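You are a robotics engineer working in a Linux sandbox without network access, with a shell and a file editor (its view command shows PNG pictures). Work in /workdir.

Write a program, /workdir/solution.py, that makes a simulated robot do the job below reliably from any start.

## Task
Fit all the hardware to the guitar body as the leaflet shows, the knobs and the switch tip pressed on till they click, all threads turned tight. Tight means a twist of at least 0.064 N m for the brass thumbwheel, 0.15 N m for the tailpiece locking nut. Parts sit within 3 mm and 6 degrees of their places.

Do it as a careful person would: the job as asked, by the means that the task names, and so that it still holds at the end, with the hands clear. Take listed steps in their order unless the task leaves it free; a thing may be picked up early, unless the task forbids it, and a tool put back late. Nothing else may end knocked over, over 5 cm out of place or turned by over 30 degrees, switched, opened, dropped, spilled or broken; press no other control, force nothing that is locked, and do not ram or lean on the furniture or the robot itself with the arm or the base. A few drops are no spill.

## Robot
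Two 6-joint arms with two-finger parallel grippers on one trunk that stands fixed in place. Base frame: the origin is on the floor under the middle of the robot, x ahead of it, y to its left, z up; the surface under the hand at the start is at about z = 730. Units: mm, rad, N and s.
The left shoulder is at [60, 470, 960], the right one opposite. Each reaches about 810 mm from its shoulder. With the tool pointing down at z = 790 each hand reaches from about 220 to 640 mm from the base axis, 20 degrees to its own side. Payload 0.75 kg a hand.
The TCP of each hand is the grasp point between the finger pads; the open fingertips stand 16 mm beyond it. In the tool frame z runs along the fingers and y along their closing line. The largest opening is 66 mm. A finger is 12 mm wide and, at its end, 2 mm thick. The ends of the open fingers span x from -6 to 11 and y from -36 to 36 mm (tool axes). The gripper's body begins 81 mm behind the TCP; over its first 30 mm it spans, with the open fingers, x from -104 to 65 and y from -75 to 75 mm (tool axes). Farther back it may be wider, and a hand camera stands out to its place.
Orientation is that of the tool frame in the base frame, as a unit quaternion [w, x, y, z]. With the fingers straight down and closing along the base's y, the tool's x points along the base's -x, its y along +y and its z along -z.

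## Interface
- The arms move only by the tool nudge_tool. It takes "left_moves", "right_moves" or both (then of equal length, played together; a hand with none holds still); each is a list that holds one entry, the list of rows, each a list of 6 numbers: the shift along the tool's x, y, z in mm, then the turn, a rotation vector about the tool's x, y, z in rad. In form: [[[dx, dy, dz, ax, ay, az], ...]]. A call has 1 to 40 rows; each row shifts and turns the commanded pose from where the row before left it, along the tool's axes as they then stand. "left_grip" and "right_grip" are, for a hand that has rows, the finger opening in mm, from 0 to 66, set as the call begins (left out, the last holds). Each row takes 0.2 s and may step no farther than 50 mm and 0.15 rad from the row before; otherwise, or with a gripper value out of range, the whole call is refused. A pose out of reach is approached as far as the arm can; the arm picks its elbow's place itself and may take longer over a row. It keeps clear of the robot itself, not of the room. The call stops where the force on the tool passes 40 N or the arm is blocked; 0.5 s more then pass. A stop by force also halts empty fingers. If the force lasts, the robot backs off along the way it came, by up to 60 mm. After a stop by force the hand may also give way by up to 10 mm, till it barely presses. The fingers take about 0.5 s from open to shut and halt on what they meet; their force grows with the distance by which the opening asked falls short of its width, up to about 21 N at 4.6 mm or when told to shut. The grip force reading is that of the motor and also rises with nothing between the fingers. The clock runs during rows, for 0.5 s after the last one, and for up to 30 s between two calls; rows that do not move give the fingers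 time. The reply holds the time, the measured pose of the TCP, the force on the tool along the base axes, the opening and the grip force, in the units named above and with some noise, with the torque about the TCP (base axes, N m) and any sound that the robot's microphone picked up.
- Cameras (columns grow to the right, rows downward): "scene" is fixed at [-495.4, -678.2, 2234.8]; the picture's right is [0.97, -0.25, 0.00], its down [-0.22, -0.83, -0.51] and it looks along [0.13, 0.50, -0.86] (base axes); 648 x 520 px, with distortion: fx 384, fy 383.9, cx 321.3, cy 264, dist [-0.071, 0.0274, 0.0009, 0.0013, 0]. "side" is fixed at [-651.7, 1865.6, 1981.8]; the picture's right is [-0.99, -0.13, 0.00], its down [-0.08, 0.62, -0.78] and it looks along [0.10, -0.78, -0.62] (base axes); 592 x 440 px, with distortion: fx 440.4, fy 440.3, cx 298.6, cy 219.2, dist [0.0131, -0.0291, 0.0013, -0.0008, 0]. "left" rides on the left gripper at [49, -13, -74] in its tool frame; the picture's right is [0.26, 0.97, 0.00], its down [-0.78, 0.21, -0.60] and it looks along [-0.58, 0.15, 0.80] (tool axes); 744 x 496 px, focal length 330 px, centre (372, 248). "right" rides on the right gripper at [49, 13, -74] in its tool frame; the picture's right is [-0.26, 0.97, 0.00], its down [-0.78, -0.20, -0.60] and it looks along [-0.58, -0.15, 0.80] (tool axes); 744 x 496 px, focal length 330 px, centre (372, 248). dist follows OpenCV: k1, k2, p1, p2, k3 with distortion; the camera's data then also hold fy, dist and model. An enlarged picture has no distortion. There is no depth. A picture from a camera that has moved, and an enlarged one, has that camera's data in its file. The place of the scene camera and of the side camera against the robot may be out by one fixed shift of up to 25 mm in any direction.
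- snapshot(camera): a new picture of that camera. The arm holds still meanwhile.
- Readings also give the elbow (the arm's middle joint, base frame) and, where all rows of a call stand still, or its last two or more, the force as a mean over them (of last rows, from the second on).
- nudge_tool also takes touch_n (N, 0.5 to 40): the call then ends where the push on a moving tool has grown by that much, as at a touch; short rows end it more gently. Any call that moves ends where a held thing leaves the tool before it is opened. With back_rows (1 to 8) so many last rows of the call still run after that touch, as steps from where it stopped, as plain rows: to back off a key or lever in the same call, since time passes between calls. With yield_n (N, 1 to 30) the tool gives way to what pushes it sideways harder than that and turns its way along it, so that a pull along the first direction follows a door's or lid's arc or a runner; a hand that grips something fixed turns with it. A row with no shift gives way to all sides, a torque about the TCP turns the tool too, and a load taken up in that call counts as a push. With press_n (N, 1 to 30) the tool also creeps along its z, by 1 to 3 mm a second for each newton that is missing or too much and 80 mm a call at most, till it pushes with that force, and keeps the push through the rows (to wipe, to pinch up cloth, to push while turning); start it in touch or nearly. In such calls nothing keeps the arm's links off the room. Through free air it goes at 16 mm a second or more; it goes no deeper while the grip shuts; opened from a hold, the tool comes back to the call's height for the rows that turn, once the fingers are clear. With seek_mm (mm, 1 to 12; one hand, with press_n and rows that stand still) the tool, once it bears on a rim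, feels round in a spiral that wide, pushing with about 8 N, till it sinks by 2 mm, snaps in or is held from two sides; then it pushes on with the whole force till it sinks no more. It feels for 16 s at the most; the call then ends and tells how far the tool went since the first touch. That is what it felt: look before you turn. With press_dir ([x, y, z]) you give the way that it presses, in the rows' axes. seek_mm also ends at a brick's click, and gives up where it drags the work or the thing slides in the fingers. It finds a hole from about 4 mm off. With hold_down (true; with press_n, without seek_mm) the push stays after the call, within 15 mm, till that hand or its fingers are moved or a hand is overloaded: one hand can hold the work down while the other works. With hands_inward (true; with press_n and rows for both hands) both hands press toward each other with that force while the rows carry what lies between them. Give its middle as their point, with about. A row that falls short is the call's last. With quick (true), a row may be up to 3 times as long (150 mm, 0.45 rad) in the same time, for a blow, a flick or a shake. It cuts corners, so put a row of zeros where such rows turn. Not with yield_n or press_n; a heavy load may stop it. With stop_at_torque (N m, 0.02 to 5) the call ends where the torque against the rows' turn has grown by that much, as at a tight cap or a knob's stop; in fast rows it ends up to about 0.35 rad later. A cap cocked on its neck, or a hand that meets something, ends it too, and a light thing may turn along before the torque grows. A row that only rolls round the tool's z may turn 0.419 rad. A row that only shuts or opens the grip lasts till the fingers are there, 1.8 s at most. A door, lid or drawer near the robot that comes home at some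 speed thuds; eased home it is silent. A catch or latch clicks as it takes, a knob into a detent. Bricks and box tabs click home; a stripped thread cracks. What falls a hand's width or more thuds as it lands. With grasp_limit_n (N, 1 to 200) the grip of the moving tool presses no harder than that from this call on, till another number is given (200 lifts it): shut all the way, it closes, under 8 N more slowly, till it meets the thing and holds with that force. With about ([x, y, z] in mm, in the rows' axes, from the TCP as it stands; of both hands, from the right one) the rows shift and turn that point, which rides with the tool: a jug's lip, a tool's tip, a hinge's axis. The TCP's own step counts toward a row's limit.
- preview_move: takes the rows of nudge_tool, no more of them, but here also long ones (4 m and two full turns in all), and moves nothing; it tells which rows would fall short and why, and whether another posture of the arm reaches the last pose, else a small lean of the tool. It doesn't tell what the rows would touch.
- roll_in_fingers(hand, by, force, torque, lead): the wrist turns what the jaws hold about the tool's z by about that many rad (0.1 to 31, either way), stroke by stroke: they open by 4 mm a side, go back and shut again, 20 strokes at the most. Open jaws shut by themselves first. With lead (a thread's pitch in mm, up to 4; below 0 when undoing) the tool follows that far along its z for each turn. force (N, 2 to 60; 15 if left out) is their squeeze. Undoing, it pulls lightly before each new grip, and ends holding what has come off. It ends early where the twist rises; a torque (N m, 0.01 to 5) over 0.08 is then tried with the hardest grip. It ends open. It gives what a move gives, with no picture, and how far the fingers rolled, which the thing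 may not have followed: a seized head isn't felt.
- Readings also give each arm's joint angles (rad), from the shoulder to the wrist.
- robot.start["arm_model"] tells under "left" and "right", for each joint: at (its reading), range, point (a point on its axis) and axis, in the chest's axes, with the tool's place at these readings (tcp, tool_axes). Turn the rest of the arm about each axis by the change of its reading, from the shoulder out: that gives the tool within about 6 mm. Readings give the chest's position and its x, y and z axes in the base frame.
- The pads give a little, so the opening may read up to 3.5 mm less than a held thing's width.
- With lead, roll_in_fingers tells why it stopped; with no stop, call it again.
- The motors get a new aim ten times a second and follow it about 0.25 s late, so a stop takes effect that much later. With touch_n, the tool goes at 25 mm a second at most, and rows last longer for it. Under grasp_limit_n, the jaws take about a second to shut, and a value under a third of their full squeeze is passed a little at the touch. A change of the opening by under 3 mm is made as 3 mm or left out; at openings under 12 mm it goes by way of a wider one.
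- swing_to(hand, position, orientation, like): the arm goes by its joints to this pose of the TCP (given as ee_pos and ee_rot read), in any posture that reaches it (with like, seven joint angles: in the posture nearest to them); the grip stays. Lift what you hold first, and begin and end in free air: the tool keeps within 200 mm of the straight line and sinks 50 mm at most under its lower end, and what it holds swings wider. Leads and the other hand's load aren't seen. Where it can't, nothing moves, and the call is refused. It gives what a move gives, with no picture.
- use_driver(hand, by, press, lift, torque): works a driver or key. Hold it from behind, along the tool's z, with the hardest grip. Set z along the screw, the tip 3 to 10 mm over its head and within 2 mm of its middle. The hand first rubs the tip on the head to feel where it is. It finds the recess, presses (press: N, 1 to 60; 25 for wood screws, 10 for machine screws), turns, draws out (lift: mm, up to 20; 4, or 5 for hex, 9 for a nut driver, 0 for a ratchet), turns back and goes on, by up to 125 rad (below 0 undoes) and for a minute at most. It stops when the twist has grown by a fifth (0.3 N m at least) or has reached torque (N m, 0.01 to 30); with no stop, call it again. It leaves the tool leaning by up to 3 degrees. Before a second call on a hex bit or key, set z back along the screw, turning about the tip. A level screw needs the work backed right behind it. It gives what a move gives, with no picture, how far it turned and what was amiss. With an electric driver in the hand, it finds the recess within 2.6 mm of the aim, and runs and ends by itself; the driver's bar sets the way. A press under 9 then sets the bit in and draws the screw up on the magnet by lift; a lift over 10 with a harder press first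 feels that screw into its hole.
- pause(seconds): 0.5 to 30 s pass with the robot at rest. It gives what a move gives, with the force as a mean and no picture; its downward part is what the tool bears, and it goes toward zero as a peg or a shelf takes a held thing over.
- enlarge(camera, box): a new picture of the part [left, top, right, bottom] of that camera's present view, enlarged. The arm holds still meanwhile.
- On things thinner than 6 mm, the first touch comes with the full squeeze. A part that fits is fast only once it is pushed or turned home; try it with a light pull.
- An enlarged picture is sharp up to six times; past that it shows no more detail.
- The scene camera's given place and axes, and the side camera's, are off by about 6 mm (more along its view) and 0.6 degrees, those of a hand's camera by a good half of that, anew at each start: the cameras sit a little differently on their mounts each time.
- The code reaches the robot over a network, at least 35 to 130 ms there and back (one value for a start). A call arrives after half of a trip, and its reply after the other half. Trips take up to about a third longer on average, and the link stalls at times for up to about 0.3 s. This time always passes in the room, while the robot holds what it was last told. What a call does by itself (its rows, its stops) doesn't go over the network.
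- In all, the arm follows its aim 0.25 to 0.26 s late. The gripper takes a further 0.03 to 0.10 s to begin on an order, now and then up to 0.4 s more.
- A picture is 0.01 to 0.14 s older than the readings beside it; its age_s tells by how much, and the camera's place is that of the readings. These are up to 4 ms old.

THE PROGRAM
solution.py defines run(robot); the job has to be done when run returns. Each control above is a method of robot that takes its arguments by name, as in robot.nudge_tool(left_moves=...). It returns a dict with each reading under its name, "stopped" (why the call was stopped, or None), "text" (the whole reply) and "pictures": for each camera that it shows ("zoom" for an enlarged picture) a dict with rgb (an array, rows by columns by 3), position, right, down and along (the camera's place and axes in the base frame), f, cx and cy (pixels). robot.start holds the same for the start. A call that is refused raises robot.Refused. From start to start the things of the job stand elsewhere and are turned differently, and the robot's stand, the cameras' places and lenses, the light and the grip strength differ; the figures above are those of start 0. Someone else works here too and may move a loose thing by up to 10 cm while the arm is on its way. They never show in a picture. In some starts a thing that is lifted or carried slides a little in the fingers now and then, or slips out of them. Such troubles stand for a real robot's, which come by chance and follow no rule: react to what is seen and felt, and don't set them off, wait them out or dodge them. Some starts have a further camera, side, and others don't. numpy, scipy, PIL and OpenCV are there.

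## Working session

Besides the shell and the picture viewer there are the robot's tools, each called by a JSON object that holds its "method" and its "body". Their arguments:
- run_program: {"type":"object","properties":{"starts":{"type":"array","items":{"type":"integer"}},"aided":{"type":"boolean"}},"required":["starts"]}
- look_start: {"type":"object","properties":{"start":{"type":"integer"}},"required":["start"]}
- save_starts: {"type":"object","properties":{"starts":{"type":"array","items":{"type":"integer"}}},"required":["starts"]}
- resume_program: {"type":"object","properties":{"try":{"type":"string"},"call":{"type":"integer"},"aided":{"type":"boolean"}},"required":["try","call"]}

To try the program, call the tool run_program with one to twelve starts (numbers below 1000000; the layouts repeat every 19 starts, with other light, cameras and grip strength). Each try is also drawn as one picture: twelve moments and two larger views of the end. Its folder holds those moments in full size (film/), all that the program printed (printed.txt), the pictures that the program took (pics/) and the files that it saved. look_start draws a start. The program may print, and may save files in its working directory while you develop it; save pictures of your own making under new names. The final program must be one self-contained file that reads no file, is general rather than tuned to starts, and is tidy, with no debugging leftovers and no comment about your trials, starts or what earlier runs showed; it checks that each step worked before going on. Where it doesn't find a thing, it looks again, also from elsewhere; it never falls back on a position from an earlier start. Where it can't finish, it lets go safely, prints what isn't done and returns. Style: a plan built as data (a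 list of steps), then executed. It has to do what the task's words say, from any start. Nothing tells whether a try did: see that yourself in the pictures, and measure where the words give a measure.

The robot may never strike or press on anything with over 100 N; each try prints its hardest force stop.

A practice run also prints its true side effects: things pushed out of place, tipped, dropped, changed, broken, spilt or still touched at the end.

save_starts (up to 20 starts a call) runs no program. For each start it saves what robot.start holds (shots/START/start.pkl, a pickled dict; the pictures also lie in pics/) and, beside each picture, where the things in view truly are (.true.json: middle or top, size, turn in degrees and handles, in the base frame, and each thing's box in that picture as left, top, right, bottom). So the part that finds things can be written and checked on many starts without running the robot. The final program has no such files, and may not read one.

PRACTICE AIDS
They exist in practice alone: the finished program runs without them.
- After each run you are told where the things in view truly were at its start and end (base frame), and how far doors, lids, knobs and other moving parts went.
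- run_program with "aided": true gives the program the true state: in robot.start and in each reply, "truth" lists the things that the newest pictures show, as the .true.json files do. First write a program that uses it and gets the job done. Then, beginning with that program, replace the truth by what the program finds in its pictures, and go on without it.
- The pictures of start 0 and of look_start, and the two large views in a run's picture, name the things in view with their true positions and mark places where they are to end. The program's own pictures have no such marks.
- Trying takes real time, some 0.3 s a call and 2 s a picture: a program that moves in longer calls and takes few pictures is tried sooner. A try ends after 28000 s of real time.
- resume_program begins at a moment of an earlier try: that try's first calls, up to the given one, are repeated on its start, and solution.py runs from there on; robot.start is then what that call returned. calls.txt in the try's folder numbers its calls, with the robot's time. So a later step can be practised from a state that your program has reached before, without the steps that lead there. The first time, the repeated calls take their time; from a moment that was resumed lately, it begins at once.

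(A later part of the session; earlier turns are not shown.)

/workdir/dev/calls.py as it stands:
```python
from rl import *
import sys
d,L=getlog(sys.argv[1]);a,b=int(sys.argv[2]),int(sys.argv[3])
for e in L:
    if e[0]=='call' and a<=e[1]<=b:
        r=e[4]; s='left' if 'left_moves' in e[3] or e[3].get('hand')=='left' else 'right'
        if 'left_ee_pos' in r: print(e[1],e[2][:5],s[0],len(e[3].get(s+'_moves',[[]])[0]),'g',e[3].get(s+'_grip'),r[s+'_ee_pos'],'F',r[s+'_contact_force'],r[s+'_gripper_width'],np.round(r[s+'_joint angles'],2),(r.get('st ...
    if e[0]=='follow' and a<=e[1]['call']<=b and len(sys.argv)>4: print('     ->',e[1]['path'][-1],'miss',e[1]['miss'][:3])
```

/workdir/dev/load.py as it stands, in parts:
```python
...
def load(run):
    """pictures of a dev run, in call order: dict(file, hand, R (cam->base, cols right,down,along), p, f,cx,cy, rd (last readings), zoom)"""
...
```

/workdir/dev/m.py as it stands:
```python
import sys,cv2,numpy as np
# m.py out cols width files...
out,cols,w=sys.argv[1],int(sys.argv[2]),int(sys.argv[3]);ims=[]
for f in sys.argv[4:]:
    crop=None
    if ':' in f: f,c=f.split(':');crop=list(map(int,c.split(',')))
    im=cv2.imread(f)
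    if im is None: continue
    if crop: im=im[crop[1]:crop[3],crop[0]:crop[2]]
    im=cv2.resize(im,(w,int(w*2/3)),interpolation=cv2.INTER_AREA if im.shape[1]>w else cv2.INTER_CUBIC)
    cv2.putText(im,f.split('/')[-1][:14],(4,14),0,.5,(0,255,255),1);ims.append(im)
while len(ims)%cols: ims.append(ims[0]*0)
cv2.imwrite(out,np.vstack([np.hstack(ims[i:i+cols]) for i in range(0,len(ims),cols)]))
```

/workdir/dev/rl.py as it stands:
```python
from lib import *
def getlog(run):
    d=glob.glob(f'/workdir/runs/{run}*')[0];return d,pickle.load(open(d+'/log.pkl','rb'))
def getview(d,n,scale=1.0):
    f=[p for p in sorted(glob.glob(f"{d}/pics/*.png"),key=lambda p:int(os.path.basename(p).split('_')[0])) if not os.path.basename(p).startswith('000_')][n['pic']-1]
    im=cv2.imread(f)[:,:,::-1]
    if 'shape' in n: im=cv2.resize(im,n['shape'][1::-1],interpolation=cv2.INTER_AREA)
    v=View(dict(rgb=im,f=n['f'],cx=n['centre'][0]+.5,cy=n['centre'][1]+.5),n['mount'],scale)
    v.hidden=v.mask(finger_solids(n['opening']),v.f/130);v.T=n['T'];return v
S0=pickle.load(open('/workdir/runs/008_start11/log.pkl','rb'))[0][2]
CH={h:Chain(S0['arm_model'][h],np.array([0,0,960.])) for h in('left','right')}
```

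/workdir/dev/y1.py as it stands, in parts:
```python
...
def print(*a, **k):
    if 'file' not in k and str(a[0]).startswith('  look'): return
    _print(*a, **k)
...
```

```bash
cd /workdir; cat src/f_sight.py; sed -n 1,246p src/h_find.py
```

```text
# ----------------------------------------------------------------------------
# Seeing: where a hand is against the guitar, and where a part is.
# ----------------------------------------------------------------------------
def find_guitar(view):
    """Searches a picture from high up for the guitar on its board; gives its pose as seen."""
    least = view.image.min(2)
    red, green, blue = np.moveaxis(view.image / (view.image.mean(2, keepdims=True) + 20), 2, 0)
    cues = np.clip(np.dstack([(least - cv2.morphologyEx(least, cv2.MORPH_OPEN, np.ones((9, 9)))) / 60,
                              ((green + blue) / 2 - red) / 0.2 * (green > 0.8 * blue),
                              (red - blue) / 0.4 - 1]), 0, 1).astype(np.float32)
    cell, half, span, eye = 4.0, np.array([300, 450]), 200, view.T[:3, 3]
    x, y = np.meshgrid(*[np.arange(-h - span, h + span, cell / 2) for h in half], indexing="ij")
    grid = np.dstack([x, y, np.full_like(x, TOP)])
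    uv = view.project(grid)
    seen = view.sees(uv.reshape(-1, 2)).reshape(x.shape) & (view.depth(grid) > 20)
    above = cv2.resize(view.sample(uv, cues) * seen[..., None], None, fx=0.5, fy=0.5, interpolation=cv2.INTER_AREA)
    x0, x1, y0, y1 = BOARD
    body = binding(200)[0][:, :2]
    board = eye[:2] + (np.array([(x0, y0), (x1, y0), (x1, y1), (x0, y1)]) - eye[:2]) * (eye[2] - TOP) / eye[2]
    best = -np.inf, None
    for yaw, scale in product(np.arange(-16, 17, 4) * DEG, (0.9, 0.95, 1.0, 1.05, 1.1)):
        R = about_axis(2, yaw)
        outline, slab = [((p @ R[:2, :2].T * scale + half) / cell)[:, ::-1].round().astype(np.int32)
                         for p in (body, board)]
        white, teal, warm = np.zeros((3, *(2 * half / cell).astype(int)), np.float32)
        cv2.polylines(white, [outline], False, 8)
        cv2.fillPoly(teal, [slab], 0.08)
        cv2.fillPoly(teal, [outline], -0.04)
        cv2.fillPoly(warm, [outline], 0.05)
        ridge = cv2.GaussianBlur(white, (0, 0), 1.8) - cv2.GaussianBlur(white, (0, 0), 5)
        pattern = np.dstack([ridge, teal - 0.04, warm - 0.02])
        _, score, _, (j, i) = cv2.minMaxLoc(cv2.matchTemplate(above, pattern, cv2.TM_CCORR))
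        if score > best[0]:
            middle = np.array([i * cell - span, j * cell - span, TOP])
            best = score, pose(eye + (middle - eye) / scale - TOP * EZ, R)
    return best[1]


def align(arm, view, E, mask, guess=np.eye(4)):
    """Corrects from these edges in a picture where the hand is thought to be. Tells whether they were found."""
    H, prior = arm.doubt()
    tool, spread, fits = arm.tool, np.sqrt(np.diag(prior)), []
    view.T = tool @ arm.mount
    reach = 3 * view.f * (spread[:3].max() / max(view.T[2, 3] - TOP, 60) + spread[3:].max())
    for widen in (1, 2.5):
        rounds = [r for r in (25, 25, 16, 10, 6, 4) if r <= max(reach * widen, 6)] + [3, 2]
        fits.append(fit_edges([view], E, guess, np.linalg.inv(prior * widen ** 2), rounds, [mask],
                              tool[:3, 3], np.eye(4)))
        if fits[-1].support > 0.8:
            break
    fit = max(fits, key=lambda f: f.support)
    found = fit.support > 0.55 and fit.count >= 20
    if found:
        arm.correct(H, prior, inverse(fit.T) @ tool, fit.cov)
    view.fits.append((fit, E, mask, found))
    return found


def look(arm, bench, search=False):
    """Takes a picture, and learns from the edges of the guitar and of its board where the hand is."""
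    view, on_guitar = arm.view(), arm.on_guitar
    view.fits = []
    mask = view.mask([apply(arm.tool @ arm.held.T, arm.held.kind.corners)], 6, view.hidden) if arm.held else view.hidden
    guess = find_guitar(view) if search else np.eye(4)
    eye = apply(inverse(guess), view.T[:3, 3])
    guitar, board = (E[bench.in_sight(E[:, :3], eye)] for E in (GUITAR_EDGES, BOARD_EDGES))
    if search:
        view.located = align(arm, view, np.vstack([guitar, board]), mask, guess)
    else:
        sight = eye - guitar[:, :3]
        guitar = guitar[sight[:, 2] > (sight ** 2).sum(1) / 900]
        shown = [view.sees(view.project(E[:, :3]), mask).sum() for E in (guitar, board)]
        view.located = False
        for E in (guitar, board) if 2 * shown[0] > shown[1] else (board, guitar):
            arm.on_guitar = E is guitar
            view.located |= align(arm, view, E, mask)
        arm.on_guitar = on_guitar
    view.T = arm.tool @ arm.mount
    return view


def close_up(arm, points):
    """An enlarged picture of the region of these points, given in the tool's frame; 4 pixels to a mm."""
    camera = (points - arm.mount[:3, 3]) @ arm.mount[:3, :3]
    uv = 330 * camera[:, :2] / np.maximum(camera[:, 2:], 10) + (372, 248)
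    whole = np.array([744, 496])
    size = whole * np.clip(((np.ptp(uv, axis=0) + 30) / whole).max(), 0.28, 0.9)
    corner = np.clip((uv.min(0) + uv.max(0) - size) / 2, 0, whole - size)
    return arm.view([int(v) for v in np.r_[corner, corner + size]], 4.0 * camera[:, 2].mean())


# ----------------------------------------------------------------------------
# Recognising loose parts in pictures.
# ----------------------------------------------------------------------------
CELL = 1.25
HOLE = 0.05     # contrast by which a hole shows
ON_SIDE = about_axis(1, np.pi / 2)
LEANS = np.array([np.eye(3)] + [rot(heading(a * np.pi / 6) * t * DEG) for t in range(4, 45, 4) for a in np.arange(12.0)])


def fixtures():
    """Where things are that pass for small parts: pins, rests, and the edges of guitar and bench."""
    found = np.ones(MAP_SIZE, np.float32)
    paint(found, np.array([(-197, -485), (LEAFLET_X - 20, -485), (LEAFLET_X - 20, 480), (-197, 480)]), 0)
    for xy in POSTS + STUDS + VOLUME_POTS + TONE_POTS + [SWITCH] + PEGS:
        paint(found, circle((*xy, 0), 7), 1)
    for x, y, length, width in BARS:
        paint(found, rounded_box(length + 16, width + 16, 1)[0] + (x, y, 0), 1)
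    for point in binding(400)[0]:
        paint(found, circle(point, 4), 1)
    return found


FIXTURES = fixtures()


def settled(kind, middle, axes, ground):
    """The pose, with about these axes, in which a part with its middle over this place lies lowest."""
    axes = LEANS @ axes
    skin = (kind.skin - kind.middle) @ np.swapaxes(axes, 1, 2)
    level = (height_at(ground, skin + middle) - skin[..., 2]).max(1)
    best = int((level + 0.6 * (np.arange(len(level)) > 0)).argmin())
    return pose(np.r_[middle[:2], level[best]] - axes[best] @ kind.middle, axes[best])


def fit_part(views, kind, T, ground, reaches):
    """Fits a resting part to the views. It is free to lean where the ground under it isn't flat."""
    middle = apply(T, kind.middle)
    uneven = np.ptp(height_at(ground, apply(T, kind.skin))) > 1
    lean = 0.1 if uneven else 0.01
    masks = [behind_guitar(view) if middle[2] < FLOOR else view.hidden for view in views]
    fit = fit_edges(views, kind.edges, T, [4, 4, 2 if uneven else 0.7, lean, lean, 0.25], reaches, masks, middle)
    return Part(kind, fit.T, merit=(fit.support + fit.worst) / 2 * min(1.0, 0.6 + 0.6 * fit.seen))


def behind_guitar(view):
    mask, outline = view.hidden.copy(), np.c_[BINDING, np.full(len(BINDING), TOP)]
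    if view.depth(outline).min() > 5:
        cv2.fillPoly(mask, [np.clip(view.project(outline), -2e4, 2e4).round().astype(np.int32)], 1)
    return mask


def colours(views, points, normals):
    """The colours of points of a surface, in each view that faces them."""
    found = [np.zeros((0, 3))]
    for view in views:
        uv = view.project(points)
        found.append(view.sample(uv[None])[0][view.sees(uv) & ((unit(view.T[:3, 3] - points) * normals).sum(1) > 0.2)])
    return np.vstack(found)


def shade(views, part):
    """Whether a knob is white or black: its top may glare, so the darker of its skin tells."""
    kind, R = part.kind, part.T[:3, :3]
    wall = colours(views, apply(part.T, kind.points + kind.middle), kind.normals @ R.T)
    top = colours(views, apply(part.T, 0.7 * kind.points + 2 * kind.middle), R[:, 2])
    dark = min([np.median(c.mean(1)) for c in (wall, top) if len(c) > 5], default=128)
    return "black" if dark < 72 else "white"


def overlap(a, b, margin=0):
    """How much two parts cover each other from above, as a share of the smaller."""
    boxes = [apply(p.T, p.kind.corners + margin * np.tile(p.kind.normals, (2, 1))) for p in (a, b)]
    boxes = [cv2.convexHull(box[:, :2].astype(np.float32)) for box in boxes]
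    return cv2.intersectConvexConvex(*boxes)[0] / min(cv2.contourArea(box) for box in boxes)


# -- From afar: matching outlines from above

def doubled(x, y):
    """Directions as unit vectors of twice their angle, so that opposite ones are alike."""
    return unit(np.stack([(x * x - y * y).sum(-1), (2 * x * y).sum(-1)], -1))


def edge_map(view, level):
    """The picture's edges as if they lay at this level, seen from above; and the map's corner."""
    eye = view.T[:3, 3]
    low = np.maximum(eye[:2] - (eye[2] - level), (-250, -510))
    high = np.minimum(eye[:2] + (eye[2] - level), (LEAFLET_X, 510))
    x, y = np.meshgrid(*[np.arange(a, max(b, a + 160), CELL) for a, b in zip(low, high)], indexing="ij")
    uv = view.project(np.dstack([x, y, np.full_like(x, level)]))
    seen = view.sees(uv.reshape(-1, 2), behind_guitar(view) if level < FLOOR else None, 5).reshape(x.shape)
    across, along = np.gradient(view.sample(uv), axis=(0, 1))
    size = np.sqrt((across ** 2 + along ** 2).sum(-1))
    found = doubled(across, along) * (np.clip((size - 3) / 9, 0, 1) * seen)[..., None]
    return cv2.GaussianBlur(found.astype(np.float32), (0, 0), 0.8), np.r_[low, level]


def outlines(kind):
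    """The ways a part may lie: its yaws, its axes, its outline from above, and the height of that."""
    yield range(0, 180, 180 if kind.round else 6), np.eye(3), np.vstack([kind.ring, kind.marks]), kind.height
    if kind in CAPS:
        yield range(0, 180, 20), ON_SIDE, rim(kind.height, kind.width, 1.0, (0, 0, 0), step=1.2), kind.width / 2


def guesses(view, found, corner, kind, ground):
    """Poses at which a part's outline matches an edge map best."""
    eye, half = view.T[:3, 3], int(kind.length * 0.62 / CELL) + 3
    for yaws, face, outline, height in outlines(kind):
        scale = (eye[2] - corner[2]) / (eye[2] - corner[2] + 8 - height)
        yaws, scores = about_axis(2, np.array(yaws) * DEG), []
        for yaw in yaws:
            E = moved(outline, pose(R=yaw))
            pattern = np.zeros((2 * half + 1, 2 * half + 1, 2), np.float32)
            np.add.at(pattern, tuple(np.round(E[:, :2] * scale / CELL).astype(int).T + half),
                      doubled(E[:, 6:7], E[:, 7:8]) / len(E))
            scores.append(cv2.matchTemplate(found, pattern, cv2.TM_CCORR))
        best, which = np.max(scores, axis=0), np.argmax(scores, axis=0)
        peaks = np.argwhere((best == cv2.dilate(best, np.ones((9, 9)))) & (best > 0.26))
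        for i, j in sorted(peaks, key=lambda p: -best[tuple(p)])[:24 if kind.round else 3]:
            place = corner + CELL * np.array([i + half, j + half, 0])
            axes, above, middle = yaws[which[i, j]] @ face, kind.middle * (face is not ON_SIDE), place
            for _ in range(2):
                T = settled(kind, middle, axes, ground)
                top = apply(T, kind.middle + above)[2]
                middle = eye + (place - eye) * (top - eye[2]) / (place[2] - eye[2]) - T[:3, :3] @ above
            if abs(top - corner[2]) < 24:
                yield settled(kind, middle, axes, ground)


def recognise(views, bench, known=(), levels=(8,)):
    """The parts that these views show besides the known ones. Large ones come first, and hide small ones."""
    ground, parts = bench.heights(loose=False), list(known)
    maps = [(view, *edge_map(view, level)) for view in views for level in levels]
    for kinds, least in (([SURROUND, PICKUP, TAILPIECE, BRIDGE], 0.5), ([SHIM], 0.5), ([KNOB, WHEEL, NUT, TIP], 0.25)):
        tried, fitted = [], []
        for (view, found, corner), kind in product(maps, kinds):
            for T in guesses(view, found, corner, kind, ground):
                guess = Part(kind, T)
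                if any(overlap(guess, p) > 0.4 for p in parts if norm(p.middle - guess.middle) < 70) or any(
                        p.kind is kind and norm(p.middle - guess.middle) < 2 and abs(p.T[:3, 2] @ T[:3, 2]) > 0.98
                        and abs(p.T[:3, 0] @ T[:3, 0]) > 0.98 for p in tried):
                    continue
                tried.append(guess)
                near = [v for v in views if v is view or (v.sees(v.project([guess.middle]))[0]
                                                          and unit(v.T[:3, 3] - guess.middle)[2] > 0.65)]
                part = fit_part(near, kind, T, ground, (6, 4, 2))
                if 0.15 < part.merit < 0.5 and len(near) > 1:
                    part.merit = max(part.merit, 0.75 * fit_part([view], kind, part.T, ground, (3, 2)).merit)
                if part.merit > least and not is_false(near, part):
                    part.colour = shade(near, part) if kind is KNOB else ""
                    fitted.append(part)
        for part in sorted(fitted, key=rank, reverse=True):
            if all(overlap(part, p) < 0.25 for p in parts):
                parts.append(part)
    return parts[len(known):]


def is_false(views, part):
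    """Whether a supposed part has the colour of something else, or is something fixed to the bench."""
    kind = part.kind
    if abs(part.T[2, 2]) > 0.7:
        face = kind.points * (0.93 if kind is SURROUND else 0.55) + (1 + np.sign(part.T[2, 2])) * kind.middle
        inside = colours(views, apply(part.T, face), EZ)
    else:
        normals = kind.normals @ part.T[:3, :3].T
        upper = normals[:, 2] > 0.5
        inside = colours(views, apply(part.T, kind.points[upper] + kind.middle), normals[upper])
    if not len(inside):
        return True
    red, green, blue = inside.T / (inside.mean(1) + 20)
    teal, warm = np.mean((green + blue) / 2 - red > 0.23) > 0.6, np.median(red - blue) > 0.31
    holes = [sign or 0 for sign in hole_signs(views, part)] if kind in (WHEEL, NUT) else [0, 0]
    if kind is WHEEL and holes[1] < HOLE:
        return True
    mirrors = kind in (NUT, BRIDGE, TAILPIECE) and (part.merit > 0.55 or max(holes) > 4 * HOLE)
    return (not mirrors and (teal or kind in CAPS and warm)) or (kind in CAPS and height_at(FIXTURES, part.middle) > 0)


def rank(part):
    """Of two readings of one thing, the one that explains more edges is the likelier."""
    return part.merit + 0.004 * part.kind.width + 0.15 * (part.kind is WHEEL)


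# -- From near: trying every way a small part may lie at a place

def slid(views, kind, T, reach):
    """Pose T, slid over the ground to where the part's edges match the views best, and how well."""
    ticks = np.arange(-reach, reach + 0.1, 0.75)
    shifts, score = np.array(list(product(ticks, ticks, [0]))), 0
    for view in views:
        eye = apply(inverse(T), view.T[:3, 3])
        E = moved(kind.edges(eye, 0.6), T)
        E = E[::len(E) // 60 + 1]
        normal = in_picture(view, E)[1] * 0.55 * view.f / norm(eye)
        uv = view.project(E[:, :3] + shifts[:, None])
        slope = view.sample(uv + normal) - view.sample(uv - normal)
        seen = view.sees(uv.reshape(-1, 2)).reshape(uv.shape[:2])
        score = score + np.where(seen, np.minimum(strength(slope, E[None, :, 9:12]), 24) / 24, 0.3).mean(1) / len(views)
    return shifted(T, shifts[score.argmax()]), score.max()


def identify(views, middle, ground):
    """The small part that close views show near a place."""
    starts = []
    for kind in (KNOB, WHEEL, NUT, TIP):
        ways = [np.eye(3)] + [about_axis(2, a * DEG) @ ON_SIDE for a in range(0, 180, 15) if kind in CAPS]
        poses = [settled(kind, middle, axes, ground) for axes in ways]
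        for out in heading(np.arange(6) * np.pi / 3):
            T = settled(kind, middle + 4 * out, np.eye(3), ground)
            poses += [T] * all(norm(gap(T, other)[2:] * (0.03, 1, 1, 0)) > 0.1 for other in poses)
        found = sorted((slid(views, kind, T, 6) for T in poses), key=lambda pair: -pair[1])
        for T, _ in found[:3]:
            axes = np.eye(3) if T[2, 2] > 0.6 else about_axis(2, np.arctan2(T[1, 2], T[0, 2])) @ ON_SIDE
            starts += [(kind, T), (kind, settled(kind, apply(T, kind.middle), axes, ground))]
    parts = [fit_part(views, kind, T, ground, (8, 5, 3, 2)) for kind, T in starts]
    part = max((p for p in parts if p.kind is not WHEEL or not is_false(views, p)), key=rank)
    part.colour = shade(views, part) if part.kind is KNOB else ""
    return part


def hole_signs(views, part):
    """For a cap's lower and upper end: how much its middle stands out as a hole; None if not seen."""
    kind, signs = part.kind, []
    out = heading(np.arange(24) * np.pi / 12)
    for z, way in ((0, -1), (kind.height, 1)):
        found = []
        for view in views:
            uv = np.array([view.project(apply(part.T, out * r + z * EZ)) for r in (0.6 * kind.bore, kind.bore + 1.3)])
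            seen = view.sees(uv[0]) & view.sees(uv[1])
            if way * unit(view.T[:3, 3] - part.middle) @ part.T[:3, 2] > 0.33 and seen.sum() > 12:
                inner, outer = view.sample(uv)[:, seen]
                contrast = (inner - outer) @ unit(np.median(inner - outer, axis=0))
                found.append(np.percentile(contrast, 40) / (norm(np.median(outer, axis=0)) + 40))
        signs.append(max(found, default=None))
    return signs


def orient(views, part):
    """Turns a cap's pose over if its hole is seen at the other end. Tells whether an end was seen."""
    lower, upper = hole_signs(views, part)
    if part.kind in CAPS and (HOLE if lower is None else lower) < (HOLE if upper is None else upper):
        part.T = part.T @ pose(part.kind.height * EZ, about_axis(0, np.pi))
    part.oriented = (lower, upper) != (None, None)
    return part.oriented
```

```bash
cd /workdir/runs/033_start260; ls | head -50 | tr '\n' ' '; grep "  look" detail.txt | sed -n 26,34p | cut -c1-150; python3 ../../dev/m.py /tmp/m.png 2 700 look034.jpg 035hold.jpg ../033_start253/look024.jpg ../033_start253/025seen.jpg
```

```text
014id.jpg 016id.jpg 027seen.jpg 028hold.jpg 030hold.jpg 032seen.jpg 033hold.jpg 035hold.jpg 036hold.jpg 037hold.jpg 043id.jpg 045id.jpg 047id.jpg 049id.jpg 051seen.jpg 055id.jpg 057id.jpg 059id.jpg 061id.jpg 063id.jpg 065id.jpg 067id.jpg 069id.jpg 083id.jpg 085id.jpg 087id.jpg 089id.jpg 099id.jpg 101id.jpg 103id.jpg 105id.jpg 107id.jpg 109id.jpg 111id.jpg 113id.jpg 122id.jpg 124id.jpg 126id.jpg 128id.jpg 139id.jpg 141id.jpg 143id.jpg 145id.jpg 158id.jpg 160id.jpg 162id.jpg 164id.jpg 166id.jpg 168id.jpg 170id.jpg [106 213s]   look r G p 31 [('0.93', 285), ('1.00', 25)] [0.4, 0.9, 1.5] slide [0.1, -0.2, -0.0] 
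[123 235s]   look r G p 34 [('0.99', 192), ('0.54', 7)] [-0.7, -0.7, -2.0] slide [0.1, -0.2, -0.0] 
[143 256s]   look r G p 38 [('0.94', 267), ('0.81', 68)] [0.6, -0.4, 0.3] slide [0.1, -0.2, -0.0] 
[148 265s]   look r G p 40 [('0.97', 459), ('0.98', 141)] [0.2, -0.6, 0.2] slide [0.1, -0.1, -0.0] 
[152 278s]   look r G p 41 [('0.97', 404), ('0.97', 61)] [0.1, 0.4, 0.1] slide [0.1, -0.1, -0.0] 
[155 290s]   look r B p 42 [('0.80', 255), ('0.99', 157)] [-0.4, -0.0, -1.5] slide [0.1, -0.1, -0.0] 
[160 303s]   look r G p 44 [('1.00', 247), ('1.00', 40)] [-0.1, -0.0, 1.2] slide [0.1, -0.1, -0.0] 
[165 316s]   look r B p 46 [('0.80', 271), ('0.99', 151)] [0.2, -0.3, -1.6] slide [0.0, -0.1, -0.0] 
[169 318s]   look r B p 48 [('0.86', 299), ('0.99', 143)] [-0.1, -0.0, 0.1] slide [0.0, -0.1, -0.0] [ WARN:0@0.015] global loadsave.cpp:275 findDecoder imread_('look034.jpg'): can't open/read file: check file path/integrity
[ WARN:0@0.027] global loadsave.cpp:275 findDecoder imread_('../033_start253/look024.jpg'): can't open/read file: check file path/integrity
```

```bash
cd /workdir/runs/033_start260; ls pics | sed -n 30,40p | tr '\n' ' '; ls | grep -v id.jpg | tr '\n' ' '; cat ../../dev/devlog.py | head -70
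```

```text
042_left.png 045_left.json 045_left.png 049_left.json 049_left.png 050_zoom.json 050_zoom.png 054_left.json 054_left.png 055_zoom.json 055_zoom.png 027seen.jpg 028hold.jpg 030hold.jpg 032seen.jpg 033hold.jpg 035hold.jpg 036hold.jpg 037hold.jpg 051seen.jpg 174seen.jpg 175hold.jpg 177hold.jpg 178hold.jpg calls.txt detail.txt film film.png log.pkl look004.jpg look019.jpg look021.jpg look084.jpg look098.jpg look132.jpg pics printed.txt solution.py state145.pkl state179.pkl state2.pkl state497.pkl state536.pkl state540.pkl state544.pkl 

# ---- DEV ONLY
import pickle, time, os, traceback
np.set_printoptions(precision=2, suppress=True, linewidth=200)
LOG = []
class Tap:
    def __init__(s, r):
        s.r = r; s.start = r.start; s.Refused = r.Refused; s.n = 0; s.pic = 0; s.t = 0
    def __getattr__(s, name):
        def f(**k):
            r = getattr(s.r, name)(**k); s.n += 1
            if name in ('snapshot', 'enlarge'): s.pic += 1
            if r.get('t'): s.t = r['t']
            LOG.append(('call', s.n, name, k, {a: b for a, b in r.items() if a != 'pictures'}))
            return r
        return f
def note(tag, **k): LOG.append((tag, k))
def save_log(): pickle.dump(LOG, open('log.pkl', 'wb'))
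def overlay(name, view, sets, sc=1):
    im = view.rgb[:, :, ::-1].copy()
    if sc != 1: im = cv2.resize(im, None, fx=sc, fy=sc, interpolation=cv2.INTER_CUBIC)
    for E, col, mask in sets:
        uv = view.project(E[:, :3]); ok = view.sees(uv, mask) & (view.depth(E[:, :3]) > 20)
        for p in uv[ok]: cv2.circle(im, tuple(int(x) for x in ((p + 0.5) * sc - 0.5) * 16), 14, col, -1, cv2.LINE_AA, 4)
    cv2.imwrite(name + '.jpg', im, [cv2.IMWRITE_JPEG_QUALITY, 90])
_follow = Arm.follow
def follow(s, path, grip=None, learn=0.2, **o):
    q0, lead = s.q.copy(), s.slack.copy(); r = _follow(s, path, grip, learn, **o)
    note('follow', side=s.side, q0=q0, path=np.array(path), q=s.q.copy(), aim=s.aim.copy(), sag=lead, learn=learn, call=s.robot.n, miss=gap(s.tool, s.tool_at(path[-1])))
    return r
Arm.follow = follow
_view = Arm.view
def view(s, box=None, f=None):
    v = _view(s, box, f); v.pic = s.robot.pic
    note('view', side=s.side, pic=v.pic, q=s.q.copy(), T=v.T.copy(), mount=s.mount, opening=s.opening, f=v.f, centre=v.centre, shape=v.rgb.shape, held=s.held and (s.held.kind.name, s.held.T.copy()), call=s.robot.n)
    return v
Arm.view = view
_look = look
def look(arm, bench, search=False):
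    T = arm.tool; v = _look(arm, bench, search)
    note('look', side=arm.side, pic=v.pic, T=v.T.copy(), tool=arm.tool, q=arm.q.copy(), step=gap(T, arm.tool), located=v.located, error=arm.error.copy(), search=search, on_guitar=arm.on_guitar)
    if not v.located or any(f.support < 0.7 and f.count > 25 for f, *_ in v.fits): overlay(f'look{v.pic:03d}', v, [(E, (0, 255, 0) if ok else (0, 0, 255), m) for f, E, m, ok in v.fits])
    return v
VERBOSE = True

def sounds(arm):
    return [l for l in arm.heard.split('\n') if not l.startswith(('left', 'right', 'chest', 't:'))]
import io
class _P(pickle.Pickler):
    def persistent_id(s, o):
        if isinstance(o, Tap): return ('robot',)
        if isinstance(o, type) and globals().get(o.__name__) is o and o.__module__ == __name__: return ('g', o.__name__)
        if isinstance(o, Kind): return ('g', [k for k, v in globals().items() if v is o][0])
def keep(name, robot, *things):
    _P(open(f'/workdir/dev/state_{name}.pkl', 'wb')).dump(things); print('KEPT', name, 'at call', robot.n)
def back(name, robot):
    class U(pickle.Unpickler):
        def persistent_load(s, i): return robot if i[0] == 'robot' else globals()[i[1]]
    return U(open(f'/workdir/dev/state_{name}.pkl', 'rb')).load()
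```

```bash
cd /workdir/runs/033_start260; python3 ../../dev/m.py /tmp/m.png 3 520 035hold.jpg 036hold.jpg 037hold.jpg ../033_start253/025seen.jpg ../033_start249/035hold.jpg ../033_start249/037hold.jpg; cd ../033_start249;  grep -v "  look" detail.txt | grep "^\[" | cut -c1-150 | sed -n 2,16p; cd ../033_start250; grep -v "  look" detail.txt | grep "^\[" | cut -c1-700 | sed -n 2,3p;  grep  "SEARCH" detail.txt | cut -c1-600 | head -4
```

```text
[34 56s]  SEARCH [('piece', [129.0, 290.0, 13.0], 0.94), ('knob', [-74.0, 230.0, 7.0], 0.92), ('wheel', [33.0, 340.0, 11.0], 0.87), ('wheel', [32.0, 2
[65 112s]  SEARCH [('round', [101.0, -334.0, 10.0], 1.0), ('ickup', [-9.0, -258.0, 10.0], 1.0), ('round', [101.0, -258.0, 11.0], 0.96), ('shim', [-110
[75 141s]   identify [-128.5, 384.4, -3.0] ->  switch tip [-127.4, 384.4, -3.4] [0.98, 0.21, -0.01] 0.64 [0.0, -0.0]
[75 141s]  PICK switch tip [-127.4, 384.4, -3.4] left tilt 36 cost 7.7
[80 156s]   seen switch tip [-127.6, 383.9, -3.0] [0.97, 0.25, -0.02] merit 0.54 p 27
[81 158s]   reach [-0.2, 0.2, -1.1] n 1
[84 162s]   reach [0.8, -0.7, -0.1] n 1
[87 165s]   hold [0.0, -0.1, -0.2] [0.0, 1.3, 0.0] sup 0.61 w 10.0 p 28 [-135.0, 382.3, 18.1] T[-129.0, 385.0, 9.5] t90
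[87 165s]  STAGE [-71.0, 0.0, 42.0] [0.0, 0.0, 1.0] tilt -54
[93 176s]   hold [0.3, -0.1, -0.2] [0.1, 0.9, 0.1] sup 0.69 w 10.0 p 30 [-70.4, -0.3, 58.7] T[-71.0, 0.0, 57.5] t179
[94 178s]    bring [-71.0, 0.0, 46.0] miss [0.0, -1.0, 0.6] z 46.6 Fz 4  T[-71.0, -1.0, 45.5] t179
[95 180s]    bring [-71.0, 0.0, 42.6] miss [0.3, -0.7, 2.1] z 44.6 Fz 3  T[-71.0, -1.0, 43.5] t180
[96 181s]    bring [-71.0, 0.0, 40.0] miss [0.8, -0.5, 2.8] z 42.8 Fz 6  T[-70.0, -1.0, 42.5] t179
[102 194s]  PICK switch tip [-70.3, -0.5, 49.5] right tilt -20 cost 2.3
[108 206s]   seen switch tip [-70.2, -0.9, 49.7] [0.0, -0.0, 1.0] merit 0.52 p 32
[40 80s]   identify [-179.5, 192.7, 3.3] -> white knob [-180.0, 192.5, 3.1] [-0.47, -0.0, 0.88] 0.82 [None, 0.0]
[49 100s]   identify [-80.2, 383.6, -1.4] ->  switch tip [-82.3, 377.1, -3.6] [0.0, 1.0, -0.08] 0.17 [None, None]
[77 160s]  SEARCH [('wheel', [33.0, 288.0, 10.0], 0.98), ('piece', [129.0, 290.0, 13.0], 0.95), ('knob', [-129.0, 255.0, 7.0], 0.9), ('knob', [-62.0, 388.0, -2.0], 0.89), ('knob', [-77.0, 234.0, 8.0], 0.88), ('ridge', [83.0, 290.0, 12.0], 0.82), ('wheel', [33.0, 340.0, 10.0], 0.75), ('g nut', [-19.0, 328.0, 5.0], 0.74), ('g nut', [-19.0, 276.0, 6.0], 0.72), ('h tip', [61.0, 397.0, -3.0], 0.65)] missing ['shim', 'pickup', 'surround', 'knob']
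[105 214s]  SEARCH [('round', [101.0, -334.0, 12.0], 0.95), ('round', [101.0, -258.0, 12.0], 0.94), ('ickup', [-9.0, -334.0, 10.0], 0.91), ('shim', [-121.0, -351.0, 4.0], 0.89), ('shim', [-130.0, -261.0, 4.0], 0.87), ('ickup', [-9.0, -258.0, 10.0], 0.84)] missing ['knob']
[148 326s]  SEARCH [] missing ['knob']
[236 514s]  SEARCH [] missing ['knob']
```

View /tmp/m.png

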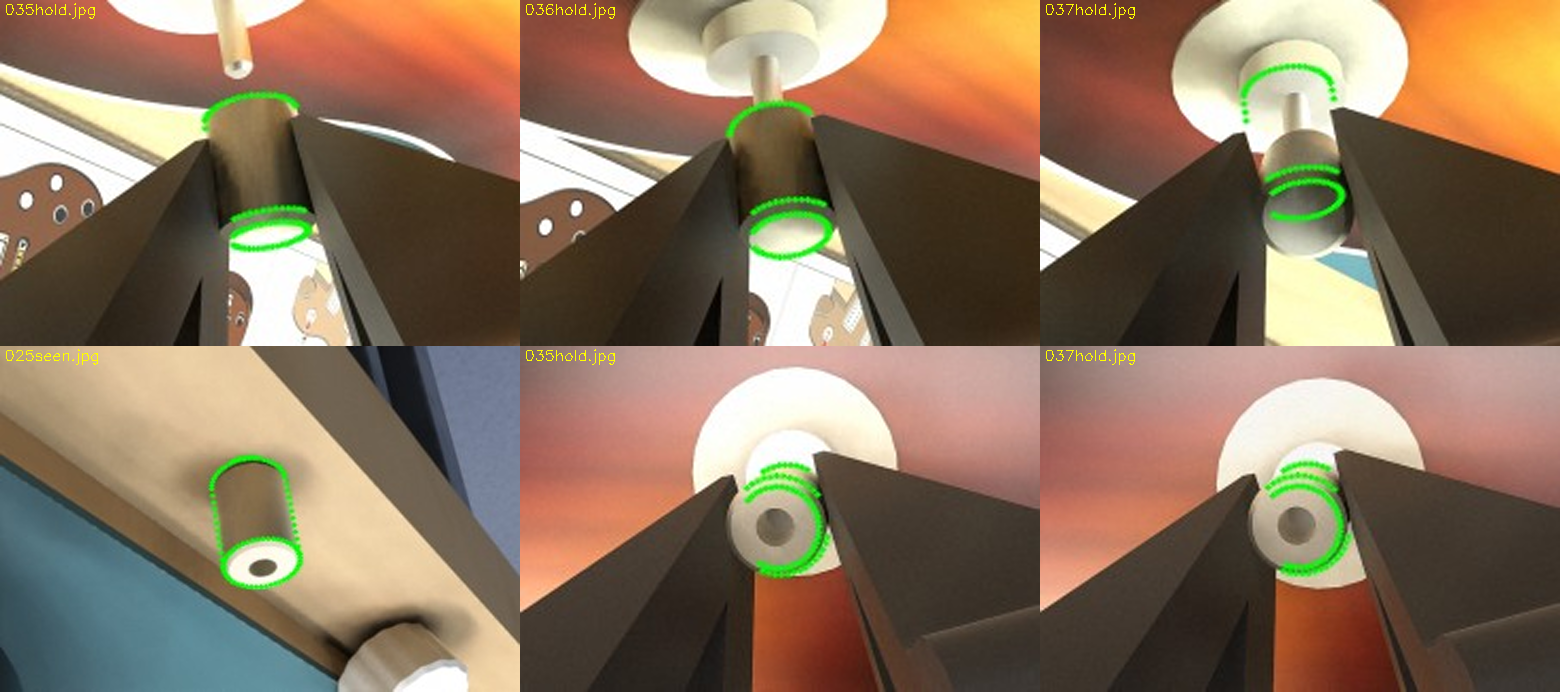

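```bash
cd /workdir/runs; grep -v "  look" 032_start1013/detail.txt | grep "^\[" | cut -c1-130 | awk '/STEP switch/{p=1} p{print}' | grep "PICK\|STAGE\|INSERT\|reach\|RECOV" | head -20; cd 033_start253; python3 ../../dev/calls.py 033_start253 77 90 2>/dev/null | cut -c1-260; cat ../../src/e_bench.py; ls ../033_start249/*id.jpg ../033_start250/*id.jpg | head -8
```

```text
[1217 2108s]  PICK switch tip [-185.2, 156.8, -0.6] right tilt -20 cost 3.8
[1223 2143s]  PICK switch tip [-185.8, 154.2, -0.7] left tilt 36 cost 9.9
[1231 2156s]   reach [3.4, -1.1, -0.4] n 4
[1237 2163s]   reach [2.3, -1.8, 0.1] n 4
[1240 2166s]  STAGE [-50.2, 157.5, 47.5] [-0.5, -0.87, 0.0] tilt -52
[1253 2193s]  PICK switch tip [-52.7, 152.3, 47.5] right tilt 35 cost 4.3
[1258 2201s]   reach [-0.2, 0.3, -1.5] n 1
[1261 2204s]   reach [0.3, -0.7, 0.7] n 1
[1264 2208s]  INSERT tilt -55
77 nudge r 5 g 21.0 [273.3, 140.7, 776.5] F [-3.9, -16.5, 8.5] 21.5 [ 1.24  0.92  0.    1.18 -0.02  0.44  0.19] 
78 nudge r 4 g 21.0 [273.3, 140.3, 776.1] F [-3.6, -9.2, 9.3] 21.5 [ 1.24  0.92  0.    1.17 -0.02  0.45  0.2 ] 
79 nudge r 3 g 21.0 [273.6, 141.0, 776.3] F [1.1, 1.2, 9.9] 21.5 [ 1.24  0.92  0.    1.18 -0.02  0.44  0.19] 
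80 nudge r 4 g 21.0 [274.3, 141.1, 776.1] F [3.2, 5.4, 5.3] 21.5 [ 1.24  0.93  0.    1.18 -0.02  0.44  0.19] 
81 nudge r 4 g None [277.0, 135.4, 767.2] F [-0.7, -7.0, 6.1] 21.5 [ 1.23  0.94  0.    1.18 -0.03  0.44  0.2 ] 
82 nudge r 4 g None [280.2, 136.6, 761.6] F [0.1, -5.3, 6.6] 21.5 [ 1.23  0.95  0.    1.18 -0.05  0.42  0.23] 
83 nudge r 5 g None [282.1, 138.8, 759.3] F [-2.1, -13.2, 10.0] 21.2 [ 1.23  0.96  0.    1.17 -0.06  0.4   0.23] 
84 nudge r 5 g None [281.9, 139.0, 758.9] F [1.7, -3.6, 8.7] 21.2 [ 1.23  0.96  0.    1.17 -0.05  0.4   0.22] 
85 nudge r 5 g None [281.5, 139.4, 759.1] F [-1.6, -10.1, 11.1] 21.2 [ 1.23  0.96  0.    1.16 -0.04  0.41  0.21] 
86 nudge r 5 g None [282.2, 139.6, 758.8] F [3.8, 6.2, 9.3] 21.2 [ 1.23  0.96  0.    1.17 -0.06  0.4   0.23] 
87 nudge r 5 g None [281.8, 139.6, 758.8] F [2.3, 0.3, 8.3] 21.2 [ 1.23  0.96  0.    1.17 -0.06  0.4   0.22] 
88 nudge r 5 g None [281.9, 139.4, 758.8] F [1.3, -1.7, 8.6] 21.5 [ 1.23  0.96  0.    1.17 -0.06  0.4   0.22] 
89 nudge r 5 g None [281.9, 139.4, 758.9] F [4.8, 5.5, 6.6] 21.5 [ 1.23  0.96  0.    1.17 -0.06  0.41  0.22] 
90 nudge r 5 g None [282.0, 139.3, 758.9] F [4.4, 4.9, 9.2] 21.5 [ 1.23  0.96  0.    1.17 -0.06  0.4   0.22] 
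# ----------------------------------------------------------------------------
# What is known of the bench: the parts' poses, and a height map of everything on it.
# ----------------------------------------------------------------------------
MAP_CORNER, MAP_SIZE = np.array([-340, -660]), (760, 1320)
LEAFLET_X = 222


@dataclass(eq=False)
class Part:
    kind: Kind
    T: np.ndarray               # in the work frame; in the tool's frame while it is held
    colour: str = ""
    fitted: bool = False
    oriented: bool = False      # whether it is known which end has the hole
    merit: float = 0.0          # how well it was recognised
    origin: np.ndarray = None   # its pose where it was last taken up

    @property
    def middle(self):
        return apply(self.T, self.kind.middle)


def paint(heights, points, z):
    corners = np.round((np.asarray(points)[:, :2] - MAP_CORNER)[:, ::-1] * 8).astype(np.int32)
    cv2.fillPoly(heights, [corners], float(z), shift=3)


def height_at(heights, points):
    i, j = np.moveaxis(np.round(points[..., :2] - MAP_CORNER).astype(int), -1, 0)
    return heights[np.clip(i, 0, MAP_SIZE[0] - 1), np.clip(j, 0, MAP_SIZE[1] - 1)]


def widened(heights, by):
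    return cv2.dilate(heights, cv2.getStructuringElement(cv2.MORPH_ELLIPSE, (2 * by + 1, 2 * by + 1)))


def bare_heights():
    heights = np.full(MAP_SIZE, TABLE, np.float32)
    x0, x1, y0, y1 = BOARD
    paint(heights, rounded_box(x1 - x0, y1 - y0, 8)[0] + ((x0 + x1) / 2, (y0 + y1) / 2, 0), 0)
    paint(heights, binding(200)[0], TOP)
    for xy in CAVITIES:
        paint(heights, rounded_box(71, 39, 2)[0] + (*xy, 0), FLOOR)
    for x, y, length, width in BARS:
        paint(heights, rounded_box(length, width, 0.1)[0] + (x, y, 0), 7)
    for xy in PEGS:
        paint(heights, circle((*xy, 0), 5), 7)
    pins = [(POSTS, 6, 1.5), (POSTS, 2.5, 20.5), (STUDS, 7, 3), (STUDS, 3, 22),
            (VOLUME_POTS + TONE_POTS, 6, 2.6), (VOLUME_POTS + TONE_POTS, 3, 12),
            ([SWITCH], 16, 1), ([SWITCH], 7, 5), ([SWITCH], 1.8, 17)]
    for places, radius, height in pins:
        for xy in places:
            paint(heights, circle((*xy, 0), radius), TOP + height)
    heights[LEAFLET_X - MAP_CORNER[0]:] = 300
    return heights


BARE = bare_heights()


class Bench:
    def __init__(self):
        self.parts = []

    def heights(self, without=None, loose=True):
        heights = BARE.copy()
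        for part in self.parts:
            if part is not without and (loose or part.fitted):
                own = np.full(MAP_SIZE, TABLE, np.float32)
                corners = apply(part.T, part.kind.corners)
                paint(own, cv2.convexHull(corners[:, :2].astype(np.float32))[:, 0], corners[:, 2].max())
                heights = np.maximum(heights, own)
        return heights

    def in_sight(self, points, eye, without=None):
        """Which points nothing on the bench hides from the eye."""
        rises = np.array([1.5, 3, 4.5, 6, 8, 10, 12.5, 15, 18, 21, 25, 30, 36, 43, 50])
        way = eye - points
        on_way = points[:, None] + way[:, None] * rises[:, None] / np.maximum(way[:, None, 2:], 1)
        return (height_at(self.heights(without), on_way) < on_way[..., 2]).all(1)


../033_start249/023id.jpg
../033_start249/025id.jpg
../033_start250/012id.jpg
../033_start250/014id.jpg
../033_start250/016id.jpg
../033_start250/018id.jpg
../033_start250/020id.jpg
../033_start250/022id.jpg
```

```bash
cd /workdir/runs; grep "^BOARD\b\|^BOARD =\|^TIP\|^KNOB\|^BRIDGE\|^TAILP\|^PICKUP\|^SURROUND\|^SHIM\|^WHEEL\|^NUT" -A1 ../src/c_shapes.py | head -30; python3 ../dev/m.py /tmp/m.png 3 520 033_start249/023id.jpg 033_start249/025id.jpg 033_start250/012id.jpg 033_start250/014id.jpg 033_start253/031seen.jpg 033_start253/027seen.jpg; python3 - <<E
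import pickle
T=pickle.load(open('/workdir/dev/TRUTH.pkl','rb'))
for L in (3,6):
  print(L,[(t) for t in (T[L] if not isinstance(T[L],dict) else T[L].items()) if 'knob' in str(t) or 'tip' in str(t)])
E
```

```text
BOARD = (-170, 160, -370, 370)
CAVITIES = [(0, 0), (0, -90)]
--
WHEEL = Kind("thumbwheel", (19.8, 19.8, 6), chamfer=0.9, bore=2.7, low=0.5, marks=[spot(2.7, (0, 0, 6), count=16)])
NUT = Kind("locking nut", (17.9, 17.9, 12), chamfer=0.9, bore=3.2)
KNOB = Kind("knob", (24.1, 24.1, 14), chamfer=1.0, bore=3.2)
TIP = Kind("switch tip", (11, 11, 15), chamfer=1.0, bore=2.0)
BRIDGE = Kind("bridge", (88.1, 14.15, 9), 7, crown=4, low=1.5,
              marks=[spot(2.8, (37 * s, 0, 9), count=16) for s in PAIR]
--
TAILPIECE = Kind("tailpiece", (101.1, 19.2, 12), 9.55, crown=4, low=3,
                 marks=[spot(3.3, (41 * s, 0, 12), count=20) for s in PAIR])
SHIM = Kind("shim", (68.5, 36.5, 7.5), 0.3, low=3.8)
PICKUP = Kind("pickup", (70.1, 38.1, 19.5), 3.2, crown=0.7, low=10.5,
              marks=[spot(2.27, (10 * k, 9 * s, 20.4), count=8) for k in SIX for s in PAIR])
SURROUND = Kind("surround", (90.1, 46.1, 8), 3.2, low=1.5,
                marks=[rim(71, 39, 2.2, (0, 0, 8), -LIGHT)]
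3 [{'name': 'white volume knob', 'c': array([-180.,  193.,    3.]), 'yaw': -102.0, 'tilt': 28, 'size': [24.0, 24.0, 14.0]}, {'name': 'white volume knob', 'c': array([-129.,  255.,    7.]), 'yaw': -18.0, 'tilt': 0, 'size': [24.0, 24.0, 14.0]}, {'name': 'black tone knob', 'c': array([-77., 234.,   7.]), 'yaw': 132.0, 'tilt': 0, 'size': [24.0, 24.0, 14.0]}, {'name': 'switch tip', 'c': array([ 61., 397.,  -4.]), 'yaw': 149.0, 'tilt': 90, 'size': [11.0, 11.0, 15.0]}, {'name': 'black tone knob', 'c': array([-62., 388.,  -2.]), 'yaw': 178.0, 'tilt': 0, 'size': [24.0, 24.0, 14.0]}]
6 [{'name': 'white volume knob', 'c': array([-147.,  340.,    7.]), 'yaw': 71.0, 'tilt': 0, 'size': [24.0, 24.0, 14.0]}, {'name': 'white volume knob', 'c': array([-180.,  215.,    3.]), 'yaw': -98.0, 'tilt': 27, 'size': [24.0, 24.0, 14.0]}, {'name': 'black tone knob', 'c': array([-76., 388.,  -2.]), 'yaw': 63.0, 'tilt': 0, 'size': [24.0, 24.0, 14.0]}, {'name': 'switch tip', 'c': array([-186.,  157.,   -2.]), 'yaw': -152.0, 'tilt': 180, 'size': [11.0, 11.0, 15.0]}, {'name': 'black tone knob', 'c': array([ 31., 388.,  -2.]), 'yaw': 93.0, 'tilt': 0, 'size': [24.0, 24.0, 14.0]}]
```

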